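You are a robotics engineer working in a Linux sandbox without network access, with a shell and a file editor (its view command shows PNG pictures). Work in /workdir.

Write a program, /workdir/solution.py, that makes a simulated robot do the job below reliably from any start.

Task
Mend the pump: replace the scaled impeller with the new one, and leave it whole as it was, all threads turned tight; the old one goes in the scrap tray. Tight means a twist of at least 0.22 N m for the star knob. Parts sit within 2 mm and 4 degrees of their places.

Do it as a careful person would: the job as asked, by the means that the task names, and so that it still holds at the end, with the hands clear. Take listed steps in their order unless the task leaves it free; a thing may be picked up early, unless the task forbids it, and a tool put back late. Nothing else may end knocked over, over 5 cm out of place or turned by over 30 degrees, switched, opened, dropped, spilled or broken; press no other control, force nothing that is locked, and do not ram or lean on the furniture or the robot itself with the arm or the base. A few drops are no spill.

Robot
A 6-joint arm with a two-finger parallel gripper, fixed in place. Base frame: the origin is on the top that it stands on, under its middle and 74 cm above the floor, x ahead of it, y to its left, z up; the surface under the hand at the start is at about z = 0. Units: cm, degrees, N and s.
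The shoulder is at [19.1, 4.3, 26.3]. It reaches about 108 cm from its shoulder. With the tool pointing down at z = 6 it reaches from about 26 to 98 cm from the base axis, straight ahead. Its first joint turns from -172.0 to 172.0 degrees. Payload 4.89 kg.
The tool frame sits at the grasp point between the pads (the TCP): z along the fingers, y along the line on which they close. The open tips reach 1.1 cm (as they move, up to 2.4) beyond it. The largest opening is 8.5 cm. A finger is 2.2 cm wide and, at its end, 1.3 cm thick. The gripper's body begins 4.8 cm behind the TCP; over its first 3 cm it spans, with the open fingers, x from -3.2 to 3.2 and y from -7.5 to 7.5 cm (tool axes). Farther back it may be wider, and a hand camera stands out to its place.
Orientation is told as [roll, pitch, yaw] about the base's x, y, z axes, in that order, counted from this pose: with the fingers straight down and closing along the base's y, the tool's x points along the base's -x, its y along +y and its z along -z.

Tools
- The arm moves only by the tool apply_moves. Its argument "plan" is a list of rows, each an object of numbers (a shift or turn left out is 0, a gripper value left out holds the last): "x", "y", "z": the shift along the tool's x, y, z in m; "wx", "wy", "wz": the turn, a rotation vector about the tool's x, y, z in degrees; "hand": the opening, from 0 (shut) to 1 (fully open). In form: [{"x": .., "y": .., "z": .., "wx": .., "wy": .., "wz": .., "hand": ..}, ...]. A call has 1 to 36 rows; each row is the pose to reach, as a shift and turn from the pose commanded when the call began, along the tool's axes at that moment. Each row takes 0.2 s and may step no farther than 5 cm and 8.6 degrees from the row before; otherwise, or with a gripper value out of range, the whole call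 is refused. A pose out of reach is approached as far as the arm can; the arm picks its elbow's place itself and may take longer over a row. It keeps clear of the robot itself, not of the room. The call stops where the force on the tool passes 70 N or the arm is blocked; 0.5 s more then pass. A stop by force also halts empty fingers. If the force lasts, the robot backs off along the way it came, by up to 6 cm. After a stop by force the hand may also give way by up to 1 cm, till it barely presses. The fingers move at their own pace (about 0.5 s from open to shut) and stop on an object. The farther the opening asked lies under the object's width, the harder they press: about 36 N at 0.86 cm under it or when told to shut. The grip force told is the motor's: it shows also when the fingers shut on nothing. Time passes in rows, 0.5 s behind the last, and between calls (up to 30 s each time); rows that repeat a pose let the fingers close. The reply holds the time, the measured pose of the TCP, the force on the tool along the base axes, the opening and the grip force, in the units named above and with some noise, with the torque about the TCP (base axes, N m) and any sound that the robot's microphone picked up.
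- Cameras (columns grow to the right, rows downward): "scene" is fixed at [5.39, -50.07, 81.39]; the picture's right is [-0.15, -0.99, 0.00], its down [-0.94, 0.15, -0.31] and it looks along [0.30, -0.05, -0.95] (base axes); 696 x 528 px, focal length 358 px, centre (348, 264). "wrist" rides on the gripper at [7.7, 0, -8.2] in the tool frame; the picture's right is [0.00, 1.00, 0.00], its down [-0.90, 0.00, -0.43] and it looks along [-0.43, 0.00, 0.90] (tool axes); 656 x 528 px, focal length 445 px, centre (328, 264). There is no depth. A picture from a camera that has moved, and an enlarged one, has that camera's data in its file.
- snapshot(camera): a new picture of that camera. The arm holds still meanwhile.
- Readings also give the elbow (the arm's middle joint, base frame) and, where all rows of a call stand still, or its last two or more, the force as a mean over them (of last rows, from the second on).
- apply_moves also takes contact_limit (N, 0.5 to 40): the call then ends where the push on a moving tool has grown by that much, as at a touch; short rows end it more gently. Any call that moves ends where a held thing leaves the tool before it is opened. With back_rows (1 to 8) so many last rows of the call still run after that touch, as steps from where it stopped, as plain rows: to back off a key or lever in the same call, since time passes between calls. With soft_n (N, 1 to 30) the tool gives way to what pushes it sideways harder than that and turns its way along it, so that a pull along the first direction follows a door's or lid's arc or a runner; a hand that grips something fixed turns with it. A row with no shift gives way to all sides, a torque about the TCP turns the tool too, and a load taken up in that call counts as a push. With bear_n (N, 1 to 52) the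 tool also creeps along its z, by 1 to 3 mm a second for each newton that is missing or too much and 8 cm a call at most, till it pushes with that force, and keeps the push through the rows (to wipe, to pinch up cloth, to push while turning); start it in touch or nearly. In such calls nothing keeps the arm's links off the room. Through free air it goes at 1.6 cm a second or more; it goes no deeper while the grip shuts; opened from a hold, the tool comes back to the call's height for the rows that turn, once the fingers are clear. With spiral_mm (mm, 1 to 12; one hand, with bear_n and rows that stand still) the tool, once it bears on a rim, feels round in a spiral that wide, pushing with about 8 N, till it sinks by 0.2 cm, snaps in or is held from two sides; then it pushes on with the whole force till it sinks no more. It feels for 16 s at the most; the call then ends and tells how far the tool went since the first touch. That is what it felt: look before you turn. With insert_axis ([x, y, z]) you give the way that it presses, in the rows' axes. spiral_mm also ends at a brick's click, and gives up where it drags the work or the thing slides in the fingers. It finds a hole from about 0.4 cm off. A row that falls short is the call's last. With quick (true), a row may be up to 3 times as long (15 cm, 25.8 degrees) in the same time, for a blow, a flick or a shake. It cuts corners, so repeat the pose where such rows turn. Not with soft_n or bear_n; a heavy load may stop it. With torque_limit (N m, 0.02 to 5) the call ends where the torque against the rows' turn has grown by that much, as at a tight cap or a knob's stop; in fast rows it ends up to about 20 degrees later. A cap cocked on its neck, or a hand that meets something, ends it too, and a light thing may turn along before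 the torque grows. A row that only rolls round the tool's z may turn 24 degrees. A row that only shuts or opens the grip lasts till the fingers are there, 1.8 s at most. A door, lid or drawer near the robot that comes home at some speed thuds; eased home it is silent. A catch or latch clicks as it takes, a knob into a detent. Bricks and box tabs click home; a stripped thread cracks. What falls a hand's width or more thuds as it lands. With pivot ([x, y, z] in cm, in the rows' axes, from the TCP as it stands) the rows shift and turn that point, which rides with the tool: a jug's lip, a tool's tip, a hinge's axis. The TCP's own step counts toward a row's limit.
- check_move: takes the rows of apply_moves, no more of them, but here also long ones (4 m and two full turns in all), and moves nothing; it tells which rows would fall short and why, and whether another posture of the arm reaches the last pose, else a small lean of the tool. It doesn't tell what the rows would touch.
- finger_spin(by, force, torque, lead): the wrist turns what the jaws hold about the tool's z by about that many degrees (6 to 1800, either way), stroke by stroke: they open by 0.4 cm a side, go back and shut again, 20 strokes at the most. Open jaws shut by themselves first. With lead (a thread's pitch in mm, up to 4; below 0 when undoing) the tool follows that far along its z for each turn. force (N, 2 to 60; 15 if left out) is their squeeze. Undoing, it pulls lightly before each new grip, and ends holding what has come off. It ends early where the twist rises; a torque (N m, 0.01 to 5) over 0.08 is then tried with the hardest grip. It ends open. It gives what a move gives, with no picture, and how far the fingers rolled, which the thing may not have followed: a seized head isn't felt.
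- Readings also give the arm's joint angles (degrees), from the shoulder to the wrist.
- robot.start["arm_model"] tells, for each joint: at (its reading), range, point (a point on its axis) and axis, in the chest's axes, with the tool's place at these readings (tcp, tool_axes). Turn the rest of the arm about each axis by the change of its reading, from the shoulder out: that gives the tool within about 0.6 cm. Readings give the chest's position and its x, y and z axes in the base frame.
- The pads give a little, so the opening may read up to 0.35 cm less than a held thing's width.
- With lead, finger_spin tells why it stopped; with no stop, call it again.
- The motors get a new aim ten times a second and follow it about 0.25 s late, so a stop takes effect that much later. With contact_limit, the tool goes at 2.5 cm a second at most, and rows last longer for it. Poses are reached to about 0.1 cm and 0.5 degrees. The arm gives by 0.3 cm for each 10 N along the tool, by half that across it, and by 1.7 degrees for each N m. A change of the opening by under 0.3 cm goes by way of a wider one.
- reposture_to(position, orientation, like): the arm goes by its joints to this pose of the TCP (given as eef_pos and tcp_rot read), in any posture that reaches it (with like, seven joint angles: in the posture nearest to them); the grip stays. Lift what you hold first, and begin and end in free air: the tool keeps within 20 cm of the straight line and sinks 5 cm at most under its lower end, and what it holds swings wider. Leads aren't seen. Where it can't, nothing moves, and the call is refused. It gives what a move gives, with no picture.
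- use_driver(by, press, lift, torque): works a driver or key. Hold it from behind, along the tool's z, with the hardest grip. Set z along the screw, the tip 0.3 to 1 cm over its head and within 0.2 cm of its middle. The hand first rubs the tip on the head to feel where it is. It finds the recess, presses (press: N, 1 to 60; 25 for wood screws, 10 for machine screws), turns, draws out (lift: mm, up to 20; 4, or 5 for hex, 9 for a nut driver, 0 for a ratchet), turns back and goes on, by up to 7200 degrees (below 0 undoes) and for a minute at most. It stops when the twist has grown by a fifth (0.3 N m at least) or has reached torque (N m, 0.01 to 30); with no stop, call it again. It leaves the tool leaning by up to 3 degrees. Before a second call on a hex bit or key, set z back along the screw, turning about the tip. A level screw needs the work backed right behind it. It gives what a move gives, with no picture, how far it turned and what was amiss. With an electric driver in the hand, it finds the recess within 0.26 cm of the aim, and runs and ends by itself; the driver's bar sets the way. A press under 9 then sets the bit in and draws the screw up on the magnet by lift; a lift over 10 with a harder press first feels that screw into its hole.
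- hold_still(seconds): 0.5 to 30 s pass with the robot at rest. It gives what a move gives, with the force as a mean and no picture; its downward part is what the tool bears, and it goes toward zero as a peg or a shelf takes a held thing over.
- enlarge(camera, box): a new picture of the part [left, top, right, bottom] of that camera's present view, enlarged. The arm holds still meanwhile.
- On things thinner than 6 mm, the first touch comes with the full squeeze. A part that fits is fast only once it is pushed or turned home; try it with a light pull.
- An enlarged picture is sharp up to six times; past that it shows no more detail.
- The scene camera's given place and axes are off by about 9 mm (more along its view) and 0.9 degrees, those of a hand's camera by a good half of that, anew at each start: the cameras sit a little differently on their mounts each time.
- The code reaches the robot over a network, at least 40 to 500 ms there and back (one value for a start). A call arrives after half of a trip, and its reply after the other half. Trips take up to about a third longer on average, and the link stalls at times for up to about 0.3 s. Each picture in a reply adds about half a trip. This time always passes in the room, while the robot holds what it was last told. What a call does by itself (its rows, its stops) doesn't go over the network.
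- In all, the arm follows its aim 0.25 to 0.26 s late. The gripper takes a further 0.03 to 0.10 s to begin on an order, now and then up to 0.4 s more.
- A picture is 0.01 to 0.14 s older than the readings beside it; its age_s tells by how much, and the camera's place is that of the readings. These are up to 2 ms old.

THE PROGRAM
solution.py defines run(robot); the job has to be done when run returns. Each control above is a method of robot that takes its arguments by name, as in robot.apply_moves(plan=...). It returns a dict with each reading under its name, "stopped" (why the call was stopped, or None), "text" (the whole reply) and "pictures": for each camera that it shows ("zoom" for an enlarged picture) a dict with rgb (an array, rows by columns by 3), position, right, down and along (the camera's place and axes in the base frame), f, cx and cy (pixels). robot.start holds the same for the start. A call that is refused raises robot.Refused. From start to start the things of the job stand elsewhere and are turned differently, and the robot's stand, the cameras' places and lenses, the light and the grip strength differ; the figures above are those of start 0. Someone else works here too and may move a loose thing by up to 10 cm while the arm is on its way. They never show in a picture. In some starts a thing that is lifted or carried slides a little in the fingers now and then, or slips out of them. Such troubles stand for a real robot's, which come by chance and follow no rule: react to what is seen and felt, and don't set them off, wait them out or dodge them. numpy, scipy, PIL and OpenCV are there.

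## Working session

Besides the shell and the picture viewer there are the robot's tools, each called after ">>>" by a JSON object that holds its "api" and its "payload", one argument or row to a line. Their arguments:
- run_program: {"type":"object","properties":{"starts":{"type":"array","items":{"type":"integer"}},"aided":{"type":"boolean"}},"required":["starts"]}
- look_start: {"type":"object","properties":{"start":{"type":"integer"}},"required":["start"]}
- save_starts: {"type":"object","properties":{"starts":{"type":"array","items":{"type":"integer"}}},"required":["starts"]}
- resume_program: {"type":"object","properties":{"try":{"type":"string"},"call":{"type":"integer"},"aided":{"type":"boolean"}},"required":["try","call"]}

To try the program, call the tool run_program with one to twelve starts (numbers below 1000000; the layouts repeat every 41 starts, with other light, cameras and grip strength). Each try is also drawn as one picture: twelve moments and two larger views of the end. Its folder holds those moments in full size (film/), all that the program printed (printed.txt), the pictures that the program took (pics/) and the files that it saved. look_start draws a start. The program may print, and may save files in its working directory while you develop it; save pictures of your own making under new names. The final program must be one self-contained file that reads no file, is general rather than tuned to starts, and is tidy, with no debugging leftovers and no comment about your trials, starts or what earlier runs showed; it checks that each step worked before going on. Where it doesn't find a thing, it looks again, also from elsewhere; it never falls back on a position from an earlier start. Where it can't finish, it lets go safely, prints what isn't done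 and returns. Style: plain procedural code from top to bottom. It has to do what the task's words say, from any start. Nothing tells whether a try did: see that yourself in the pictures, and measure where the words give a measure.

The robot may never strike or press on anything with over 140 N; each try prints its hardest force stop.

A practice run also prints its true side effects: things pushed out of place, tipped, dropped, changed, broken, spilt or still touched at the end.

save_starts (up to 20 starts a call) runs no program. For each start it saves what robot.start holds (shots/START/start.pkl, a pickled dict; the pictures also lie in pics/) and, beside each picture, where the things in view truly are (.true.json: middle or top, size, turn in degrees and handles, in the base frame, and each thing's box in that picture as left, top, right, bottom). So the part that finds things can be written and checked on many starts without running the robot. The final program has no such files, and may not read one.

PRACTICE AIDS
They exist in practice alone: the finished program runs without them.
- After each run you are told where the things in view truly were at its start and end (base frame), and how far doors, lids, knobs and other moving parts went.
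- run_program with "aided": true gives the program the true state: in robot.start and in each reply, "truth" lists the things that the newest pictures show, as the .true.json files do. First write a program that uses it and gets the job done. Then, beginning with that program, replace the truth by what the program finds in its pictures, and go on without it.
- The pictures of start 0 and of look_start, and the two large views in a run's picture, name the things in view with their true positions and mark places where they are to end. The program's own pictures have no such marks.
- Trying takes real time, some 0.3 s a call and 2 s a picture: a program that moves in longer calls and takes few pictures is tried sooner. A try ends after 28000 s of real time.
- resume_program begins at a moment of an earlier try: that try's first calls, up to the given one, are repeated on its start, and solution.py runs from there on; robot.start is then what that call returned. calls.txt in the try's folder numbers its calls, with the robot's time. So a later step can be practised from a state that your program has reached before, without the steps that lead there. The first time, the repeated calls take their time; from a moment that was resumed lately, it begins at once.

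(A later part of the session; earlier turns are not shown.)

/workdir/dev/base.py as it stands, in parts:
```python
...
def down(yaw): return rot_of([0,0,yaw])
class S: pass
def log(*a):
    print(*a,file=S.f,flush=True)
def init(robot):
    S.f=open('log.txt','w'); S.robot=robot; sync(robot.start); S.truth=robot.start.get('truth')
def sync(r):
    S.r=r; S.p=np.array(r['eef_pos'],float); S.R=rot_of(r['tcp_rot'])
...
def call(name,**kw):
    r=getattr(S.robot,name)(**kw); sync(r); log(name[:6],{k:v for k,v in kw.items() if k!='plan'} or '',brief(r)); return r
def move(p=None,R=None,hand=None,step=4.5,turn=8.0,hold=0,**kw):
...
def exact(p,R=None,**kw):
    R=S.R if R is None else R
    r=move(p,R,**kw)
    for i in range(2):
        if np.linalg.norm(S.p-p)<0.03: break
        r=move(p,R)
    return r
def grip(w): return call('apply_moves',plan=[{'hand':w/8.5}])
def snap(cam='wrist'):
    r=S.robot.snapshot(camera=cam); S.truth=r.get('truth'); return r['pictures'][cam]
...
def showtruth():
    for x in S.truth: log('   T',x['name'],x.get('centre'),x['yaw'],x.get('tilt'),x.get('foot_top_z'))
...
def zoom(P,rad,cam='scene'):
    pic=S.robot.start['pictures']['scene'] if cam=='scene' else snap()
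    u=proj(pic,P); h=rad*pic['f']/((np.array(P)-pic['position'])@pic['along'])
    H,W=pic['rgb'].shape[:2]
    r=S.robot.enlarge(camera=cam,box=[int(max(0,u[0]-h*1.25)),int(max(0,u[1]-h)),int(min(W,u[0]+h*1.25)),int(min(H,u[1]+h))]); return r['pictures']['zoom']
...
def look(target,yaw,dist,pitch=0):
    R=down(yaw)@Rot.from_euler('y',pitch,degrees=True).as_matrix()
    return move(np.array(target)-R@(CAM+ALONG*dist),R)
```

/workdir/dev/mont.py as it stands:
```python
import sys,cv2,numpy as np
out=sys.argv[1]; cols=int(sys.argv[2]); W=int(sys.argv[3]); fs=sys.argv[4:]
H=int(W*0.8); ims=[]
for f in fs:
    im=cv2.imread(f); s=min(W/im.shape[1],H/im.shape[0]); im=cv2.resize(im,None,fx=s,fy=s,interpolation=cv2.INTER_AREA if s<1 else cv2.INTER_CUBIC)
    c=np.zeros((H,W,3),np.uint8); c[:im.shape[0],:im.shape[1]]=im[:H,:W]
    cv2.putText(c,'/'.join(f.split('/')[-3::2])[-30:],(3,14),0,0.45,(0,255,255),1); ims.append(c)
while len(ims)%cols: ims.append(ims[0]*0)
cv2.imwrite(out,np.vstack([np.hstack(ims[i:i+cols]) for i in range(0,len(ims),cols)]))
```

View /workdir/dev/a.png

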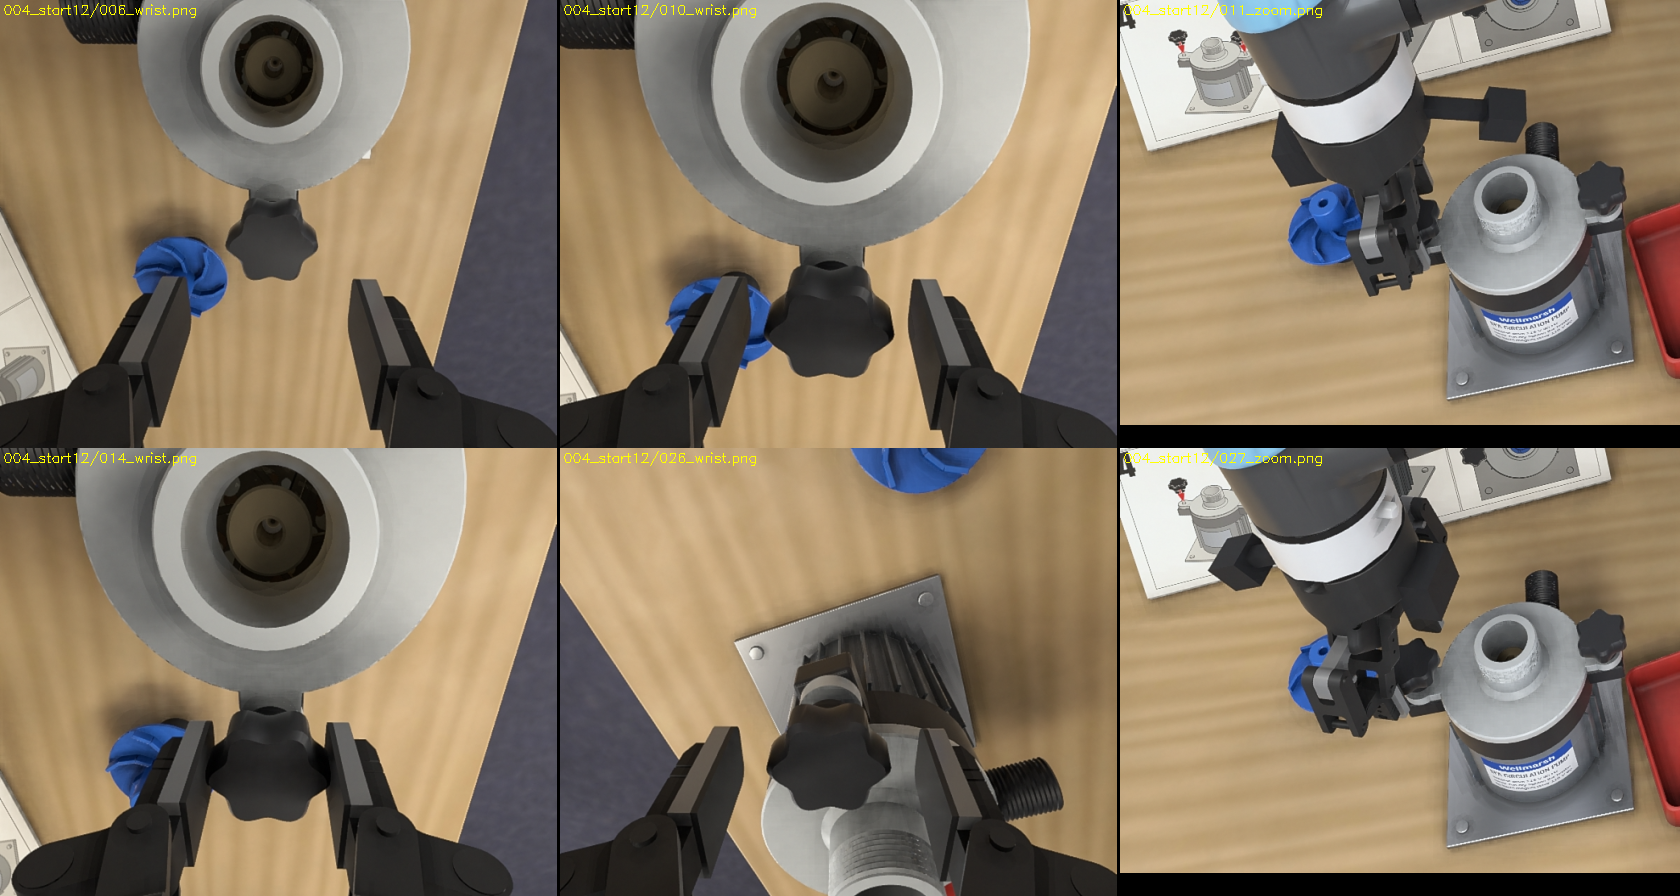

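```bash
cd /workdir; cat dev/base.py > solution.py; cat >> solution.py <<'EOF'
def run(robot):
    init(robot)
    r=robot.hold_still(seconds=0.5); sync(r); log(r['text'])
    k=np.array([56.6,25.5])
    exact([k[0],k[1],15.6],down(160.8-30))
    for i in range(6):
        r=call('finger_spin',by=-1800,force=30,lead=-1.0); log(r['joint angles'], list(r.keys()))
        snap(); showtruth()
        if r['grip_width']<4: break
    call('hold_still',seconds=1)
    move(S.p+[0,0,3],step=0.5); snap(); showtruth()
    call('hold_still',seconds=1)
    r=robot.snapshot(camera='scene'); robot.start['pictures']=r['pictures']
    zoom([k[0],k[1],15],6)
    zoom([k[0],k[1],15],4,'wrist')
EOF
```

```text
(no output)
```

>>> {"api": "resume_program", "payload": {
  "try": "runs/004_start12",
  "call": 20,
  "aided": true
}}

```text
start 12: the program ran to its end; ended at 217 s after 14 calls; force stops 0; side effects: pump knob0 is still touched; picture: runs/005_start12/film.png
truly, at the start (base frame, cm): new impeller middle [65.5, 18.3, 3.5], turned 148.0 degrees; pump cover middle [50.0, 25.5, 13.1], turned 180.0 degrees; star knob middle [56.6, 25.5, 13.3], turned 180.0 degrees; star knob middle [43.4, 25.5, 13.3], turned 180.0 degrees; scaled impeller middle [50.0, 25.5, 9.4], turned 180.0 degrees; pump scrap top [34.7, 27.5, 0.4], turned -170.0 degrees; scrap tray middle [34.7, 27.5, 1.8], turned -170.0 degrees
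truly, at the end (base frame, cm): new impeller middle [65.5, 18.3, 3.5], turned 148.0 degrees; pump cover middle [50.0, 25.5, 13.1], turned 180.0 degrees; star knob middle [56.6, 25.5, 17.4], turned -169.0 degrees; star knob middle [43.4, 25.5, 13.3], turned 180.0 degrees; scaled impeller middle [50.0, 25.5, 9.4], turned 180.0 degrees; pump scrap top [34.7, 27.5, 0.4], turned -170.0 degrees; scrap tray middle [34.7, 27.5, 1.8], turned -170.0 degrees; leaflet middle [64.0, -6.0, 13.3], turned -173.0 degrees
```

```bash
cd /workdir; d=$(ls -d runs/* | tail -1); ls $d/pics/*.png; grep -v "T \(new\|pump\|scal\|scra\|leaf\)" $d/log.txt
```

```text
runs/005_start12/pics/027_wrist.png
runs/005_start12/pics/034_wrist.png
runs/005_start12/pics/037_wrist.png
runs/005_start12/pics/039_scene.png
runs/005_start12/pics/040_zoom.png
runs/005_start12/pics/041_wrist.png
runs/005_start12/pics/042_zoom.png
clock: 187.9
eef_pos: [56.59, 25.51, 15.87]
tcp_rot: [0.4, -0.2, 161.9]
force: [-0.1, 0.0, -0.1]
mean force: [0.04, -0.03, 0.08]
torque: [0.02, 0.02, -0.02]
grip_width: 5.52
gripper_force: 0.1
joint angles: [13.2, 21.5, 0.0, 109.4, 130.6, 90.2, -148.8]
elbow: [21.01, 4.06, 65.74]
chest position: [-0.0, -0.02, 26.3]
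chest axes: [[1.0, 0.0, 0.0], [0.0, 1.0, 0.0], [0.0, 0.0, 1.0]]
apply_  clock=189.5 eef_po=[56.56, 25.51, 15.63] tcp_ro=[-0.1, -0.1, 131.0] force=[0.1, 0.2, 0.3] torque=[-0.03, 0.03, -0.01] grip_w=5.52 grippe=0.0 
apply_  clock=190.7 eef_po=[56.53, 25.46, 15.61] tcp_ro=[-0.1, -0.1, 130.4] force=[-0.6, 0.4, -0.6] torque=[-0.04, -0.01, 0.0] grip_w=5.52 grippe=0.0 
apply_  clock=191.7 eef_po=[56.64, 25.43, 15.52] tcp_ro=[0.3, 0.2, 130.9] force=[-0.2, -0.2, -0.7] torque=[0.02, 0.0, 0.0] grip_w=5.52 grippe=0.1 
finger {'by': -1800, 'force': 30, 'lead': -1.0} clock=208.4 eef_po=[56.59, 25.49, 16.03] tcp_ro=[0.3, 0.1, 160.8] force=[-0.4, 0.1, -1.1] torque=[-0.01, 0.0, 0.04] grip_w=3.49 grippe=37.7 stoppe=it has come off its thread and is still held fingers rolled: -210.0 | strokes: 2 | stopped: it has come off its thread and is still held
[13.2, 21.3, 0.0, 109.5, 130.8, 90.3, -147.7] ['stopped', 'text', 'clock', 'eef_pos', 'tcp_rot', 'force', 'torque', 'grip_width', 'gripper_force', 'joint angles', 'elbow', 'chest position', 'chest axes', 'fingers rolled', 'strokes', 'truth', 'pictures']
   T star knob [56.6, 25.5, 14.4] -169.0 0 [13.0, 15.7]
   T star knob [43.4, 25.5, 13.3] 180.0 0 [12.0, 14.7]
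hold_s {'seconds': 1} clock=210.6 eef_po=[56.59, 25.49, 16.02] tcp_ro=[0.3, 0.1, 160.8] force=[0.7, 0.3, -0.3] torque=[0.01, 0.02, 0.03] grip_w=3.49 grippe=37.7 mean force: [-0.17, 0.14, -0.19]
apply_  clock=212.6 eef_po=[56.61, 25.49, 19.03] tcp_ro=[0.3, 0.1, 160.8] force=[0.8, -0.9, -0.5] torque=[0.03, -0.01, 0.06] grip_w=3.49 grippe=37.8 
   T star knob [56.6, 25.5, 17.4] -169.0 0 [16.0, 18.7]
   T star knob [43.4, 25.5, 13.3] 180.0 0 [12.0, 14.7]
hold_s {'seconds': 1} clock=214.8 eef_po=[56.62, 25.48, 19.03] tcp_ro=[0.3, 0.1, 160.8] force=[-0.3, -0.7, -0.7] torque=[-0.04, 0.0, -0.02] grip_w=3.49 grippe=37.7 mean force: [-0.09, -0.09, -0.11]
```

```bash
cd /workdir; d=runs/005_start12; python3 dev/mont.py dev/a.png 2 600 $d/pics/{034_wrist,037_wrist,040_zoom,042_zoom}.png; cat $d/calls.txt | tail -14
```

```text
21 187.9 s hold_still
22 189.5 s apply_moves
23 190.7 s apply_moves
24 191.7 s apply_moves
25 208.4 s finger_spin
26 208.7 s snapshot
27 210.6 s hold_still
28 212.6 s apply_moves
29 212.9 s snapshot
30 214.8 s hold_still
31 215.1 s snapshot
32 215.5 s enlarge
33 215.9 s snapshot
34 216.3 s enlarge
```

View /workdir/dev/a.png

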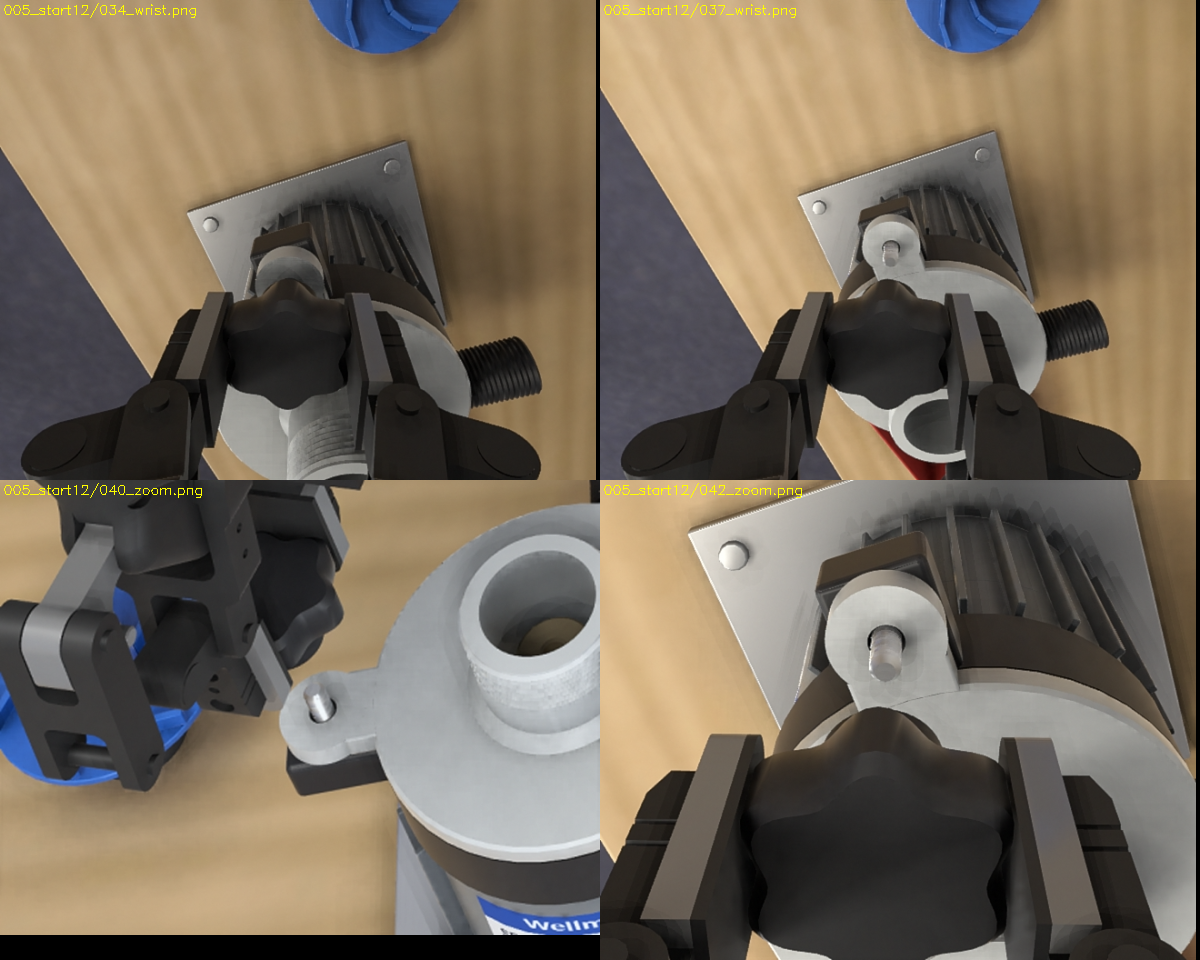

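```bash
cd /workdir; cat dev/base.py > solution.py; cat >> solution.py <<'EOF'
def szoom(P,rad): zoom(P,rad)
def run(robot):
    init(robot)
    r=robot.snapshot(camera='scene'); robot.start['pictures']=r['pictures']
    call('hold_still',seconds=0.5)
    c=np.array([50.0,25.5]); 
    move([56.6,25.5,24]); move([63,34,24],down(90))
    move([63,34,5],down(90)); snap()
    move([63,34,2.0],contact_limit=4,step=0.5); snap(); showtruth(); szoom([63,34,3],6)
    grip(5.5); move([63,34,8]); snap(); showtruth(); szoom([63,34,2],4); move([63,34,24])
    move([43.4,25.5,24],down(90),hand=5.5/8.5); exact([43.4,25.5,15.0],down(90),step=1.5); snap()
    for i in range(6):
        r=call('finger_spin',by=-1800,force=30,lead=-1.0); log(r['joint angles'])
        snap(); showtruth()
        if r['grip_width']<4: break
    move(S.p+[0,0,3],step=1);move([43.4,25.5,24]); move([69,34,24],down(90))
    move([69,34,5],down(90))
    move([69,34,2.0],contact_limit=4,step=0.5); snap(); showtruth()
    grip(5.5); move([69,34,24],hand=1)
    move([50,25.5,24],down(90)); snap(); szoom([50,25.5,12],9)
    exact([50,25.5,15.6],down(90),step=1.5,hand=6/8.5); snap()
    grip(0); snap(); showtruth()
    move(S.p+[0,0,2],step=0.3,hold=2); snap(); showtruth()
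    move([50,25.5,24],hold=2); snap(); showtruth(); szoom([50,25.5,16],12)
    move([77,25,24]); snap(); move([77,25,7]); snap(); szoom([77,25,5],10)
    move([77,25,4],contact_limit=4,step=0.5); snap(); showtruth()
    grip(7); move([77,25,12]); snap(); showtruth(); move([77,25,24],hand=1); snap()
    look([50,25.5,11],90,20,25.5); zoom([50,25.5,11],8,'wrist')
    look([50,25.5,11],90,20,0); zoom([50,25.5,11],8,'wrist')
    look([50,25.5,11],90,22,-20); zoom([50,25.5,11],8,'wrist'); szoom([50,25.5,11],8)
    move([50,25.5,24],down(90))
EOF
```

```text
(no output)
```

>>> {"api": "resume_program", "payload": {
  "try": "runs/005_start12",
  "call": 30,
  "aided": true
}}

```text
start 12: the program ran to its end; ended at 469 s after 70 calls; force stops 0; side effects: none; picture: runs/006_start12/film.png
truly, at the start (base frame, cm): new impeller middle [65.5, 18.3, 3.5], turned 148.0 degrees; pump cover middle [50.0, 25.5, 13.1], turned 180.0 degrees; star knob middle [56.6, 25.5, 13.3], turned 180.0 degrees; star knob middle [43.4, 25.5, 13.3], turned 180.0 degrees; scaled impeller middle [50.0, 25.5, 9.4], turned 180.0 degrees; pump scrap top [34.7, 27.5, 0.4], turned -170.0 degrees; scrap tray middle [34.7, 27.5, 1.8], turned -170.0 degrees
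truly, at the end (base frame, cm): new impeller middle [65.5, 18.3, 3.5], turned 148.0 degrees; pump cover middle [77.1, 24.9, 2.5], turned -177.0 degrees; star knob middle [63.0, 33.9, 1.4], turned 120.0 degrees; star knob middle [69.0, 33.8, 1.4], turned -180.0 degrees; scaled impeller middle [50.0, 25.5, 9.4], turned 180.0 degrees; pump scrap top [34.7, 27.5, 0.4], turned -170.0 degrees; scrap tray middle [34.7, 27.5, 1.8], turned -170.0 degrees; leaflet middle [64.0, -6.0, 13.3], turned -173.0 degrees
```

```bash
cd /workdir; d=$(ls -d runs/* | tail -1); ls $d/pics/*.png | xargs -n1 basename | tr '\n' ' '; grep -v "T \(new\|pump s\|scal\|scra\|leaf\)" $d/log.txt | cut -c1-260
```

```text
041_scene.png 046_wrist.png 048_wrist.png 049_zoom.png 053_wrist.png 054_zoom.png 060_wrist.png 063_wrist.png 066_wrist.png 069_wrist.png 075_wrist.png 079_wrist.png 080_zoom.png 084_wrist.png 086_wrist.png 089_wrist.png 091_wrist.png 092_zoom.png 094_wrist.png 096_wrist.png 097_zoom.png 099_wrist.png 102_wrist.png 104_wrist.png 106_wrist.png 107_zoom.png 109_wrist.png 110_zoom.png 112_wrist.png 113_zoom.png 114_zoom.png hold_s {'seconds': 0.5} clock=216.3 eef_po=[56.6, 25.47, 19.07] tcp_ro=[0.3, 0.1, 160.8] force=[0.0, -0.5, -0.4] torque=[0.01, 0.0, 0.01] grip_w=3.5 grippe=37.9 mean force: [-0.03, 0.01, -0.23]
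apply_  clock=217.5 eef_po=[56.7, 25.53, 23.99] tcp_ro=[0.3, 0.1, 160.8] force=[-0.8, 0.0, -1.1] torque=[-0.03, 0.03, 0.0] grip_w=3.5 grippe=37.8 
apply_  clock=220.2 eef_po=[62.85, 34.02, 23.89] tcp_ro=[0.2, 0.1, 90.2] force=[-0.6, 0.5, 0.1] torque=[-0.04, 0.02, -0.02] grip_w=3.5 grippe=37.1 
apply_  clock=221.9 eef_po=[63.09, 34.14, 5.02] tcp_ro=[-0.2, -0.3, 90.4] force=[-0.4, -0.2, -1.1] torque=[0.02, -0.02, 0.0] grip_w=3.5 grippe=37.9 
apply_ {'contact_limit': 4} clock=224.6 eef_po=[63.06, 33.89, 2.99] tcp_ro=[-0.2, -0.3, 89.8] force=[0.2, 0.0, 0.5] torque=[0.0, 0.0, 0.02] grip_w=3.5 grippe=38.0 stoppe=stopped in row 7: the force on the tool changed by as much as was asked; the commanded pos
   T pump cover [50.0, 25.5, 13.1] 180.0 0 [10.6, 15.6]
   T star knob [63.1, 33.9, 1.4] 120.0 1 [0.0, 2.7]
   T star knob [43.4, 25.5, 13.3] 180.0 0 [12.0, 14.7]
apply_  clock=226.7 eef_po=[63.0, 33.89, 3.01] tcp_ro=[-0.2, -0.3, 89.8] force=[0.8, 0.0, 0.1] torque=[-0.04, -0.01, 0.03] grip_w=5.56 grippe=0.3 mean force: [0.24, -0.13, 0.3]
apply_  clock=227.8 eef_po=[62.97, 33.96, 7.97] tcp_ro=[-0.2, -0.3, 89.8] force=[0.4, -0.3, 0.3] torque=[0.01, -0.02, -0.01] grip_w=5.56 grippe=0.1 
   T pump cover [50.0, 25.5, 13.1] 180.0 0 [10.6, 15.6]
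   T star knob [63.0, 33.9, 1.4] 120.0 0 [0.0, 2.7]
   T star knob [43.4, 25.5, 13.3] 180.0 0 [12.0, 14.7]
apply_  clock=230.3 eef_po=[62.95, 34.3, 24.19] tcp_ro=[-0.3, -0.3, 89.8] force=[0.9, 0.8, -0.4] torque=[0.01, 0.0, 0.02] grip_w=5.56 grippe=0.1 
apply_  clock=232.1 eef_po=[43.19, 25.3, 23.85] tcp_ro=[-0.2, 0.0, 90.3] force=[0.5, 0.4, 0.1] torque=[-0.03, -0.01, 0.0] grip_w=5.56 grippe=0.0 
apply_  clock=234.1 eef_po=[43.73, 25.27, 15.0] tcp_ro=[-0.1, 0.2, 89.8] force=[-3.3, -1.8, 1.8] torque=[0.04, -0.14, -0.07] grip_w=5.51 grippe=0.0 
apply_  clock=235.1 eef_po=[43.51, 25.46, 14.95] tcp_ro=[0.4, 0.3, 89.7] force=[-0.8, -4.5, 1.7] torque=[0.04, -0.03, -0.22] grip_w=5.55 grippe=0.0 
apply_  clock=236.0 eef_po=[43.35, 25.76, 15.06] tcp_ro=[-0.1, -0.2, 90.6] force=[-0.5, -0.1, 0.4] torque=[0.01, 0.02, -0.01] grip_w=5.55 grippe=0.0 
finger {'by': -1800, 'force': 30, 'lead': -1.0} clock=299.4 eef_po=[43.39, 25.5, 15.52] tcp_ro=[0.4, 0.0, 170.9] force=[0.9, 0.0, -0.3] torque=[0.0, 0.0, 0.01] grip_w=5.15 grippe=0.1 mean force: [-0.1, 0.09, -0.32] | fingers rolled: -800.0 | strokes: 5
[17.3, 8.8, 0.0, 127.9, 136.6, 90.4, -153.6]
   T pump cover [50.0, 25.5, 13.1] 180.0 0 [10.6, 15.6]
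   T star knob [63.0, 33.9, 1.4] 120.0 0 [0.0, 2.7]
   T star knob [43.4, 25.5, 13.6] -99.0 0 [12.2, 14.9]
finger {'by': -1800, 'force': 30, 'lead': -1.0} clock=375.1 eef_po=[43.39, 25.49, 16.01] tcp_ro=[-0.4, 0.1, 171.8] force=[0.3, 0.2, 0.8] torque=[0.0, -0.01, 0.04] grip_w=5.15 grippe=0.0 mean force: [0.13, 0.34, 0.03] | fingers rolled: -900.0 | strokes: 6
[16.9, 8.0, 0.0, 128.1, 136.4, 89.7, -154.9]
   T pump cover [50.0, 25.5, 13.1] 180.0 0 [10.6, 15.6]
   T star knob [63.0, 33.9, 1.4] 120.0 0 [0.0, 2.7]
   T star knob [43.4, 25.5, 13.8] 82.0 0 [12.5, 15.2]
finger {'by': -1800, 'force': 30, 'lead': -1.0} clock=419.6 eef_po=[43.33, 25.53, 16.66] tcp_ro=[0.5, -0.3, 172.1] force=[0.0, 0.3, -1.1] torque=[0.01, -0.02, 0.0] grip_w=3.47 grippe=38.1 stoppe=it has come off its thread and is still held fingers rolled: -540
[17.3, 7.4, 0.0, 127.1, 134.0, 90.3, -154.8]
   T pump cover [50.0, 25.5, 13.1] 180.0 0 [10.6, 15.6]
   T star knob [63.0, 33.9, 1.4] 120.0 0 [0.0, 2.7]
   T star knob [43.4, 25.5, 14.5] -98.0 1 [13.1, 15.8]
apply_  clock=421.6 eef_po=[43.22, 25.51, 19.67] tcp_ro=[0.5, -0.3, 172.1] force=[-0.8, -1.4, -0.4] torque=[0.0, -0.02, 0.0] grip_w=3.47 grippe=37.5 
apply_  clock=422.6 eef_po=[43.32, 25.49, 24.06] tcp_ro=[0.5, -0.3, 172.1] force=[-0.5, 0.4, -0.3] torque=[0.01, 0.02, -0.01] grip_w=3.47 grippe=37.8 
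apply_  clock=425.6 eef_po=[69.15, 34.37, 23.95] tcp_ro=[0.1, 0.2, 90.1] force=[0.7, 1.2, 0.5] torque=[-0.04, -0.01, 0.02] grip_w=3.47 grippe=37.5 
apply_  clock=427.4 eef_po=[69.08, 33.95, 4.94] tcp_ro=[-0.3, -0.1, 90.2] force=[-0.7, -0.2, 0.0] torque=[0.0, -0.01, -0.01] grip_w=3.47 grippe=38.0 
apply_ {'contact_limit': 4} clock=428.9 eef_po=[69.03, 33.84, 3.99] tcp_ro=[-0.2, -0.1, 90.2] force=[0.2, 0.0, 1.3] torque=[0.01, -0.02, 0.0] grip_w=3.47 grippe=37.7 stoppe=stopped in row 4: the force on the tool changed by as much as was asked; the commanded 
   T pump cover [50.0, 25.5, 13.1] 180.0 0 [10.6, 15.6]
   T star knob [63.0, 33.9, 1.4] 120.0 0 [0.0, 2.7]
   T star knob [69.0, 33.8, 1.4] -180.0 1 [0.0, 2.7]
apply_  clock=430.5 eef_po=[69.03, 33.85, 3.99] tcp_ro=[-0.2, -0.1, 90.2] force=[0.8, 0.1, -0.3] torque=[0.01, 0.0, 0.01] grip_w=5.49 grippe=0.0 mean force: [-0.17, 0.09, -0.37]
apply_  clock=432.3 eef_po=[68.93, 33.91, 24.03] tcp_ro=[-0.3, -0.1, 90.2] force=[0.4, 0.8, -0.4] torque=[-0.01, 0.01, 0.02] grip_w=8.51 grippe=0.1 
apply_  clock=434.1 eef_po=[49.82, 25.38, 24.05] tcp_ro=[-0.2, -0.1, 89.7] force=[0.2, -0.3, -0.5] torque=[0.0, 0.0, 0.01] grip_w=8.51 grippe=0.0 
apply_  clock=437.0 eef_po=[50.21, 25.59, 15.64] tcp_ro=[0.2, 0.1, 90.2] force=[0.1, -0.1, -0.7] torque=[-0.01, 0.03, -0.02] grip_w=6.04 grippe=0.2 
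apply_  clock=438.0 eef_po=[49.97, 25.6, 15.49] tcp_ro=[0.2, 0.1, 90.2] force=[0.2, 0.4, 0.4] torque=[0.07, -0.01, -0.01] grip_w=6.04 grippe=0.0 
apply_  clock=439.0 eef_po=[49.95, 25.55, 15.62] tcp_ro=[0.2, 0.1, 89.7] force=[-0.1, 0.4, -0.1] torque=[-0.01, 0.0, 0.01] grip_w=6.04 grippe=0.0 
apply_  clock=441.2 eef_po=[49.95, 25.47, 15.61] tcp_ro=[0.1, -0.4, 89.7] force=[-0.1, -0.3, 0.2] torque=[-0.02, -0.22, -0.01] grip_w=4.44 grippe=37.2 mean force: [0.06, 0.05, 0.35]
   T pump cover [50.0, 25.4, 13.1] -180.0 0 [10.6, 15.6]
   T star knob [63.0, 33.9, 1.4] 120.0 0 [0.0, 2.7]
   T star knob [69.0, 33.8, 1.4] -180.0 0 [0.0, 2.7]
apply_  clock=444.2 eef_po=[50.0, 25.52, 17.65] tcp_ro=[0.1, -0.3, 89.7] force=[0.5, -0.3, -1.1] torque=[0.02, 0.03, 0.03] grip_w=4.44 grippe=37.2 mean force: [-0.07, -0.01, -1.02]
   T pump cover [50.0, 25.5, 15.1] -180.0 0 [12.6, 17.6]
   T star knob [63.0, 33.9, 1.4] 120.0 0 [0.0, 2.7]
   T star knob [69.0, 33.8, 1.4] -180.0 0 [0.0, 2.7]
apply_  clock=446.2 eef_po=[50.02, 25.58, 24.04] tcp_ro=[0.1, -0.3, 89.7] force=[0.3, -0.3, -1.3] torque=[-0.01, 0.0, -0.01] grip_w=4.44 grippe=38.1 mean force: [-0.18, 0.0, -0.59]
   T pump cover [50.0, 25.5, 21.5] -180.0 0 [19.0, 24.0]
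   T star knob [63.0, 33.9, 1.4] 120.0 0 [0.0, 2.7]
   T star knob [69.0, 33.8, 1.4] -180.0 0 [0.0, 2.7]
apply_  clock=449.1 eef_po=[76.87, 25.12, 23.94] tcp_ro=[0.0, -0.1, 89.7] force=[-0.7, -0.4, -1.3] torque=[0.03, 0.0, -0.04] grip_w=4.44 grippe=37.3 
apply_  clock=451.1 eef_po=[76.93, 24.77, 7.01] tcp_ro=[0.0, -0.1, 89.7] force=[-0.2, -0.7, -0.9] torque=[0.01, -0.04, -0.03] grip_w=4.44 grippe=37.0 
apply_ {'contact_limit': 4} clock=454.0 eef_po=[77.11, 25.02, 5.12] tcp_ro=[0.0, -0.1, 89.7] force=[0.4, -0.2, 0.8] torque=[0.04, 0.0, -0.01] grip_w=4.44 grippe=37.1 stoppe=stopped in row 6: the force on the tool changed by as much as was asked; the commanded 
   T pump cover [77.1, 24.9, 2.5] -177.0 0 [0.0, 5.0]
   T star knob [63.0, 33.9, 1.4] 120.0 0 [0.0, 2.7]
   T star knob [69.0, 33.8, 1.4] -180.0 0 [0.0, 2.7]
apply_  clock=455.6 eef_po=[77.11, 25.02, 5.12] tcp_ro=[0.0, -0.1, 89.7] force=[-0.5, -0.4, 1.3] torque=[0.02, 0.03, 0.01] grip_w=6.99 grippe=0.0 mean force: [-0.03, 0.0, -0.06]
apply_  clock=456.8 eef_po=[76.9, 25.09, 11.77] tcp_ro=[0.0, -0.1, 89.7] force=[-0.2, -0.9, -0.3] torque=[-0.03, -0.02, 0.01] grip_w=6.99 grippe=0.1 
   T pump cover [77.1, 24.9, 2.5] -177.0 0 [0.0, 5.0]
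   T star knob [63.0, 33.9, 1.4] 120.0 0 [0.0, 2.7]
   T star knob [69.0, 33.8, 1.4] -180.0 0 [0.0, 2.7]
apply_  clock=458.6 eef_po=[77.13, 24.91, 24.13] tcp_ro=[0.0, -0.1, 89.7] force=[-0.4, 1.3, -0.7] torque=[0.0, -0.01, 0.01] grip_w=8.49 grippe=0.1 
apply_  clock=461.3 eef_po=[49.97, 28.88, 20.53] tcp_ro=[-0.3, 25.7, 89.9] force=[0.8, 0.1, 1.2] torque=[0.0, -0.02, 0.0] grip_w=8.49 grippe=0.1 
apply_  clock=463.8 eef_po=[50.06, 24.62, 20.82] tcp_ro=[0.0, -0.4, 90.0] force=[-0.4, 0.3, -0.6] torque=[-0.01, 0.0, 0.04] grip_w=8.49 grippe=0.2 
apply_  clock=466.1 eef_po=[50.11, 19.86, 21.31] tcp_ro=[-0.2, -20.0, 90.2] force=[0.1, 0.2, 0.3] torque=[0.0, 0.02, -0.02] grip_w=8.49 grippe=0.0 
apply_  clock=468.9 eef_po=[49.93, 25.41, 24.18] tcp_ro=[0.3, 0.5, 89.9] force=[-0.3, -0.2, 0.6] torque=[-0.02, -0.04, -0.03] grip_w=8.49 grippe=0.0 
```

```bash
cd /workdir; d=runs/006_start12; python3 dev/mont.py dev/a.png 3 620 $d/pics/{079_wrist,086_wrist,091_wrist,092_zoom,102_wrist,107_zoom,110_zoom,113_zoom,114_zoom}.png; cat $d/calls.txt | tail -2
```

```text
99 467.3 s enlarge
100 468.9 s apply_moves
```

View /workdir/dev/a.png

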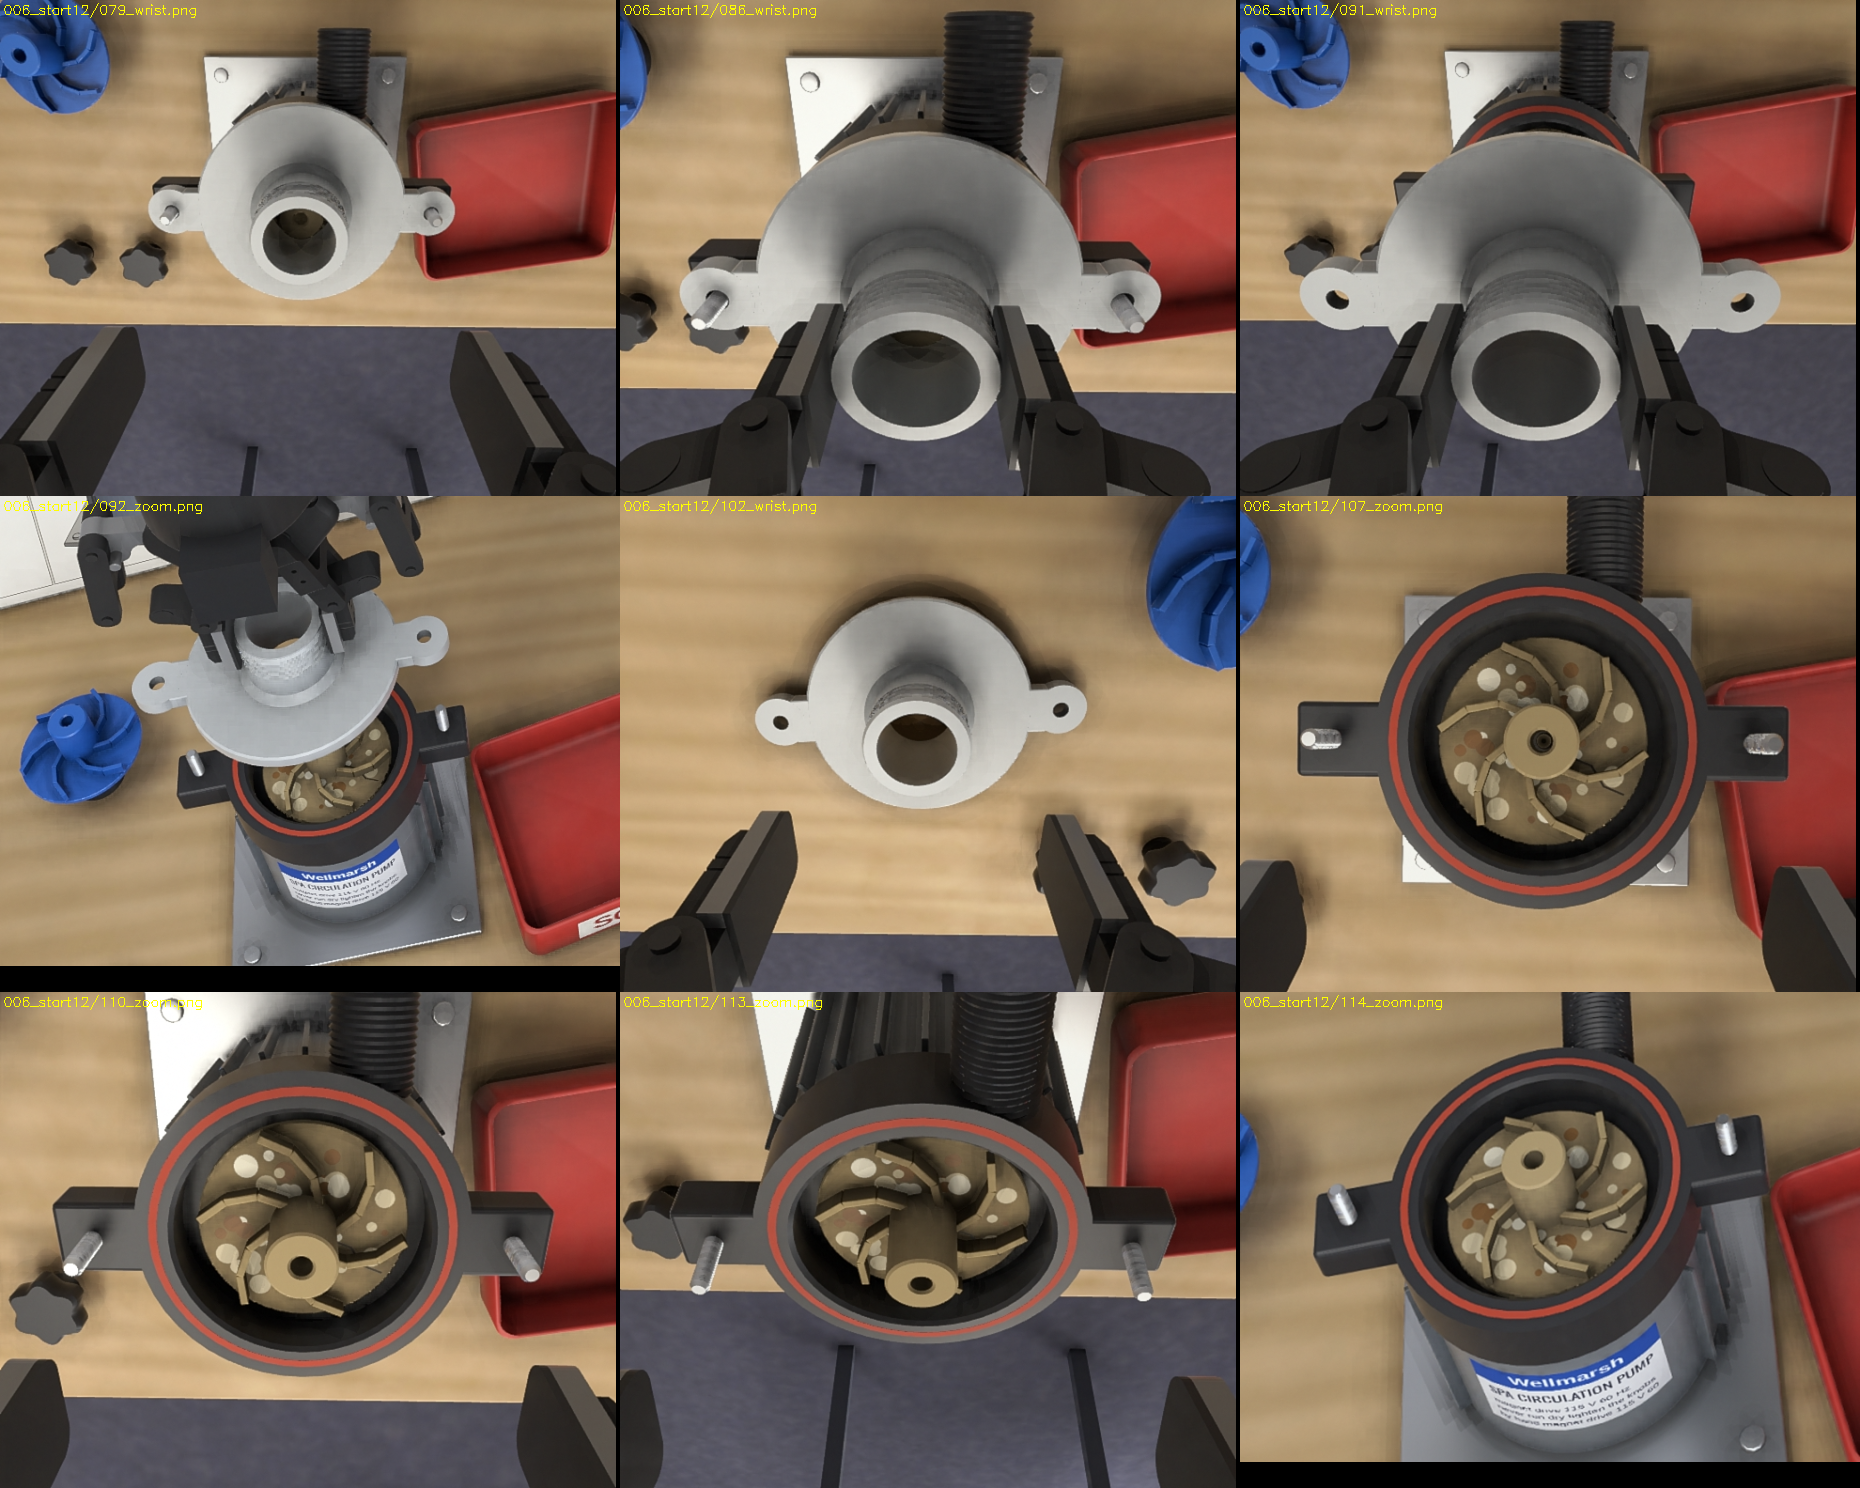

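```bash
cd /workdir; cat dev/base.py > solution.py; cat >> solution.py <<'EOF'
def szoom(P,rad): zoom(P,rad)
def run(robot):
    init(robot)
    r=robot.snapshot(camera='scene'); robot.start['pictures']=r['pictures']
    call('hold_still',seconds=0.5)
    move([50,25.5,18],down(90),hand=4/8.5); exact([50,25.5,13.3],down(90),step=1); snap()
    grip(0); snap(); showtruth()
    for i in range(5):
        move(S.p+[0,0,0.6],step=0.3,hold=2)
    move([50,25.5,22],hold=2); snap(); showtruth(); szoom([50,25.5,18],8)
    move([34.7,27.5,22]); snap(); move([34.7,27.5,9.5]); move([34.7,27.5,6],contact_limit=4,step=0.5); snap(); showtruth()
    grip(4); move([34.7,27.5,24]); snap(); showtruth()
    look([50,25.5,9],90,20,25.5); zoom([50,25.5,9],6,'wrist')
    look([50,25.5,9],90,20,0); zoom([50,25.5,9],6,'wrist')
    look([50,25.5,9],90,20,12); zoom([50,25.5,9],6,'wrist')
    move([50,25.5,24],down(90))
    move([65.5,18.3,24],down(90)); snap(); move([65.5,18.3,12],down(90)); snap(); exact([65.5,18.3,7.4],down(90),step=1); snap()
    grip(0); snap(); showtruth()
    move([65.5,18.3,24],hold=2); snap(); showtruth(); szoom([65.5,18.3,21],7)
    move([50,25.5,21],hold=2); snap(); showtruth()
    log('accuracy')
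    rng=np.random.default_rng(0)
    for L in (0.03,0.1,0.3,1.0):
        for mode in (0,1):
          for i in range(4):
            d=rng.normal(size=3); d*=L/np.linalg.norm(d); p0=S.p.copy(); R0_=S.R.copy()
            dd=S.R.T@d; row=dict(x=dd[0]/100,y=dd[1]/100,z=dd[2]/100)
            r=robot.apply_moves(plan=[row]*(1 if mode==0 else 4)); sync(r)
            log(L,mode,np.round(d,3),np.round(S.p-p0-d,3),r['tcp_rot'])
    for i in range(4):
        r=robot.hold_still(seconds=0.5); log(r['eef_pos'],r['tcp_rot'])
EOF
```

```text
(no output)
```

>>> {"api": "resume_program", "payload": {
  "try": "runs/006_start12",
  "call": 100,
  "aided": true
}}

```text
start 12: the program ran to its end; ended at 567 s after 86 calls; force stops 0; side effects: pump impeller is still touched; picture: runs/007_start12/film.png
truly, at the start (base frame, cm): new impeller middle [65.5, 18.3, 3.5], turned 148.0 degrees; pump cover middle [50.0, 25.5, 13.1], turned 180.0 degrees; star knob middle [56.6, 25.5, 13.3], turned 180.0 degrees; star knob middle [43.4, 25.5, 13.3], turned 180.0 degrees; scaled impeller middle [50.0, 25.5, 9.4], turned 180.0 degrees; pump scrap top [34.7, 27.5, 0.4], turned -170.0 degrees; scrap tray middle [34.7, 27.5, 1.8], turned -170.0 degrees
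truly, at the end (base frame, cm): new impeller middle [47.6, 26.9, 20.2], turned 149.0 degrees; pump cover middle [77.3, 24.9, 2.5], turned -180.0 degrees; star knob middle [62.5, 33.9, 1.4], turned 117.0 degrees; star knob middle [69.1, 33.7, 1.4], turned 180.0 degrees; scaled impeller middle [34.6, 27.5, 3.9], turned 180.0 degrees; pump scrap top [34.7, 27.5, 0.4], turned -170.0 degrees; scrap tray middle [34.7, 27.5, 1.8], turned -170.0 degrees; leaflet middle [64.0, -6.0, 13.3], turned -173.0 degrees
```

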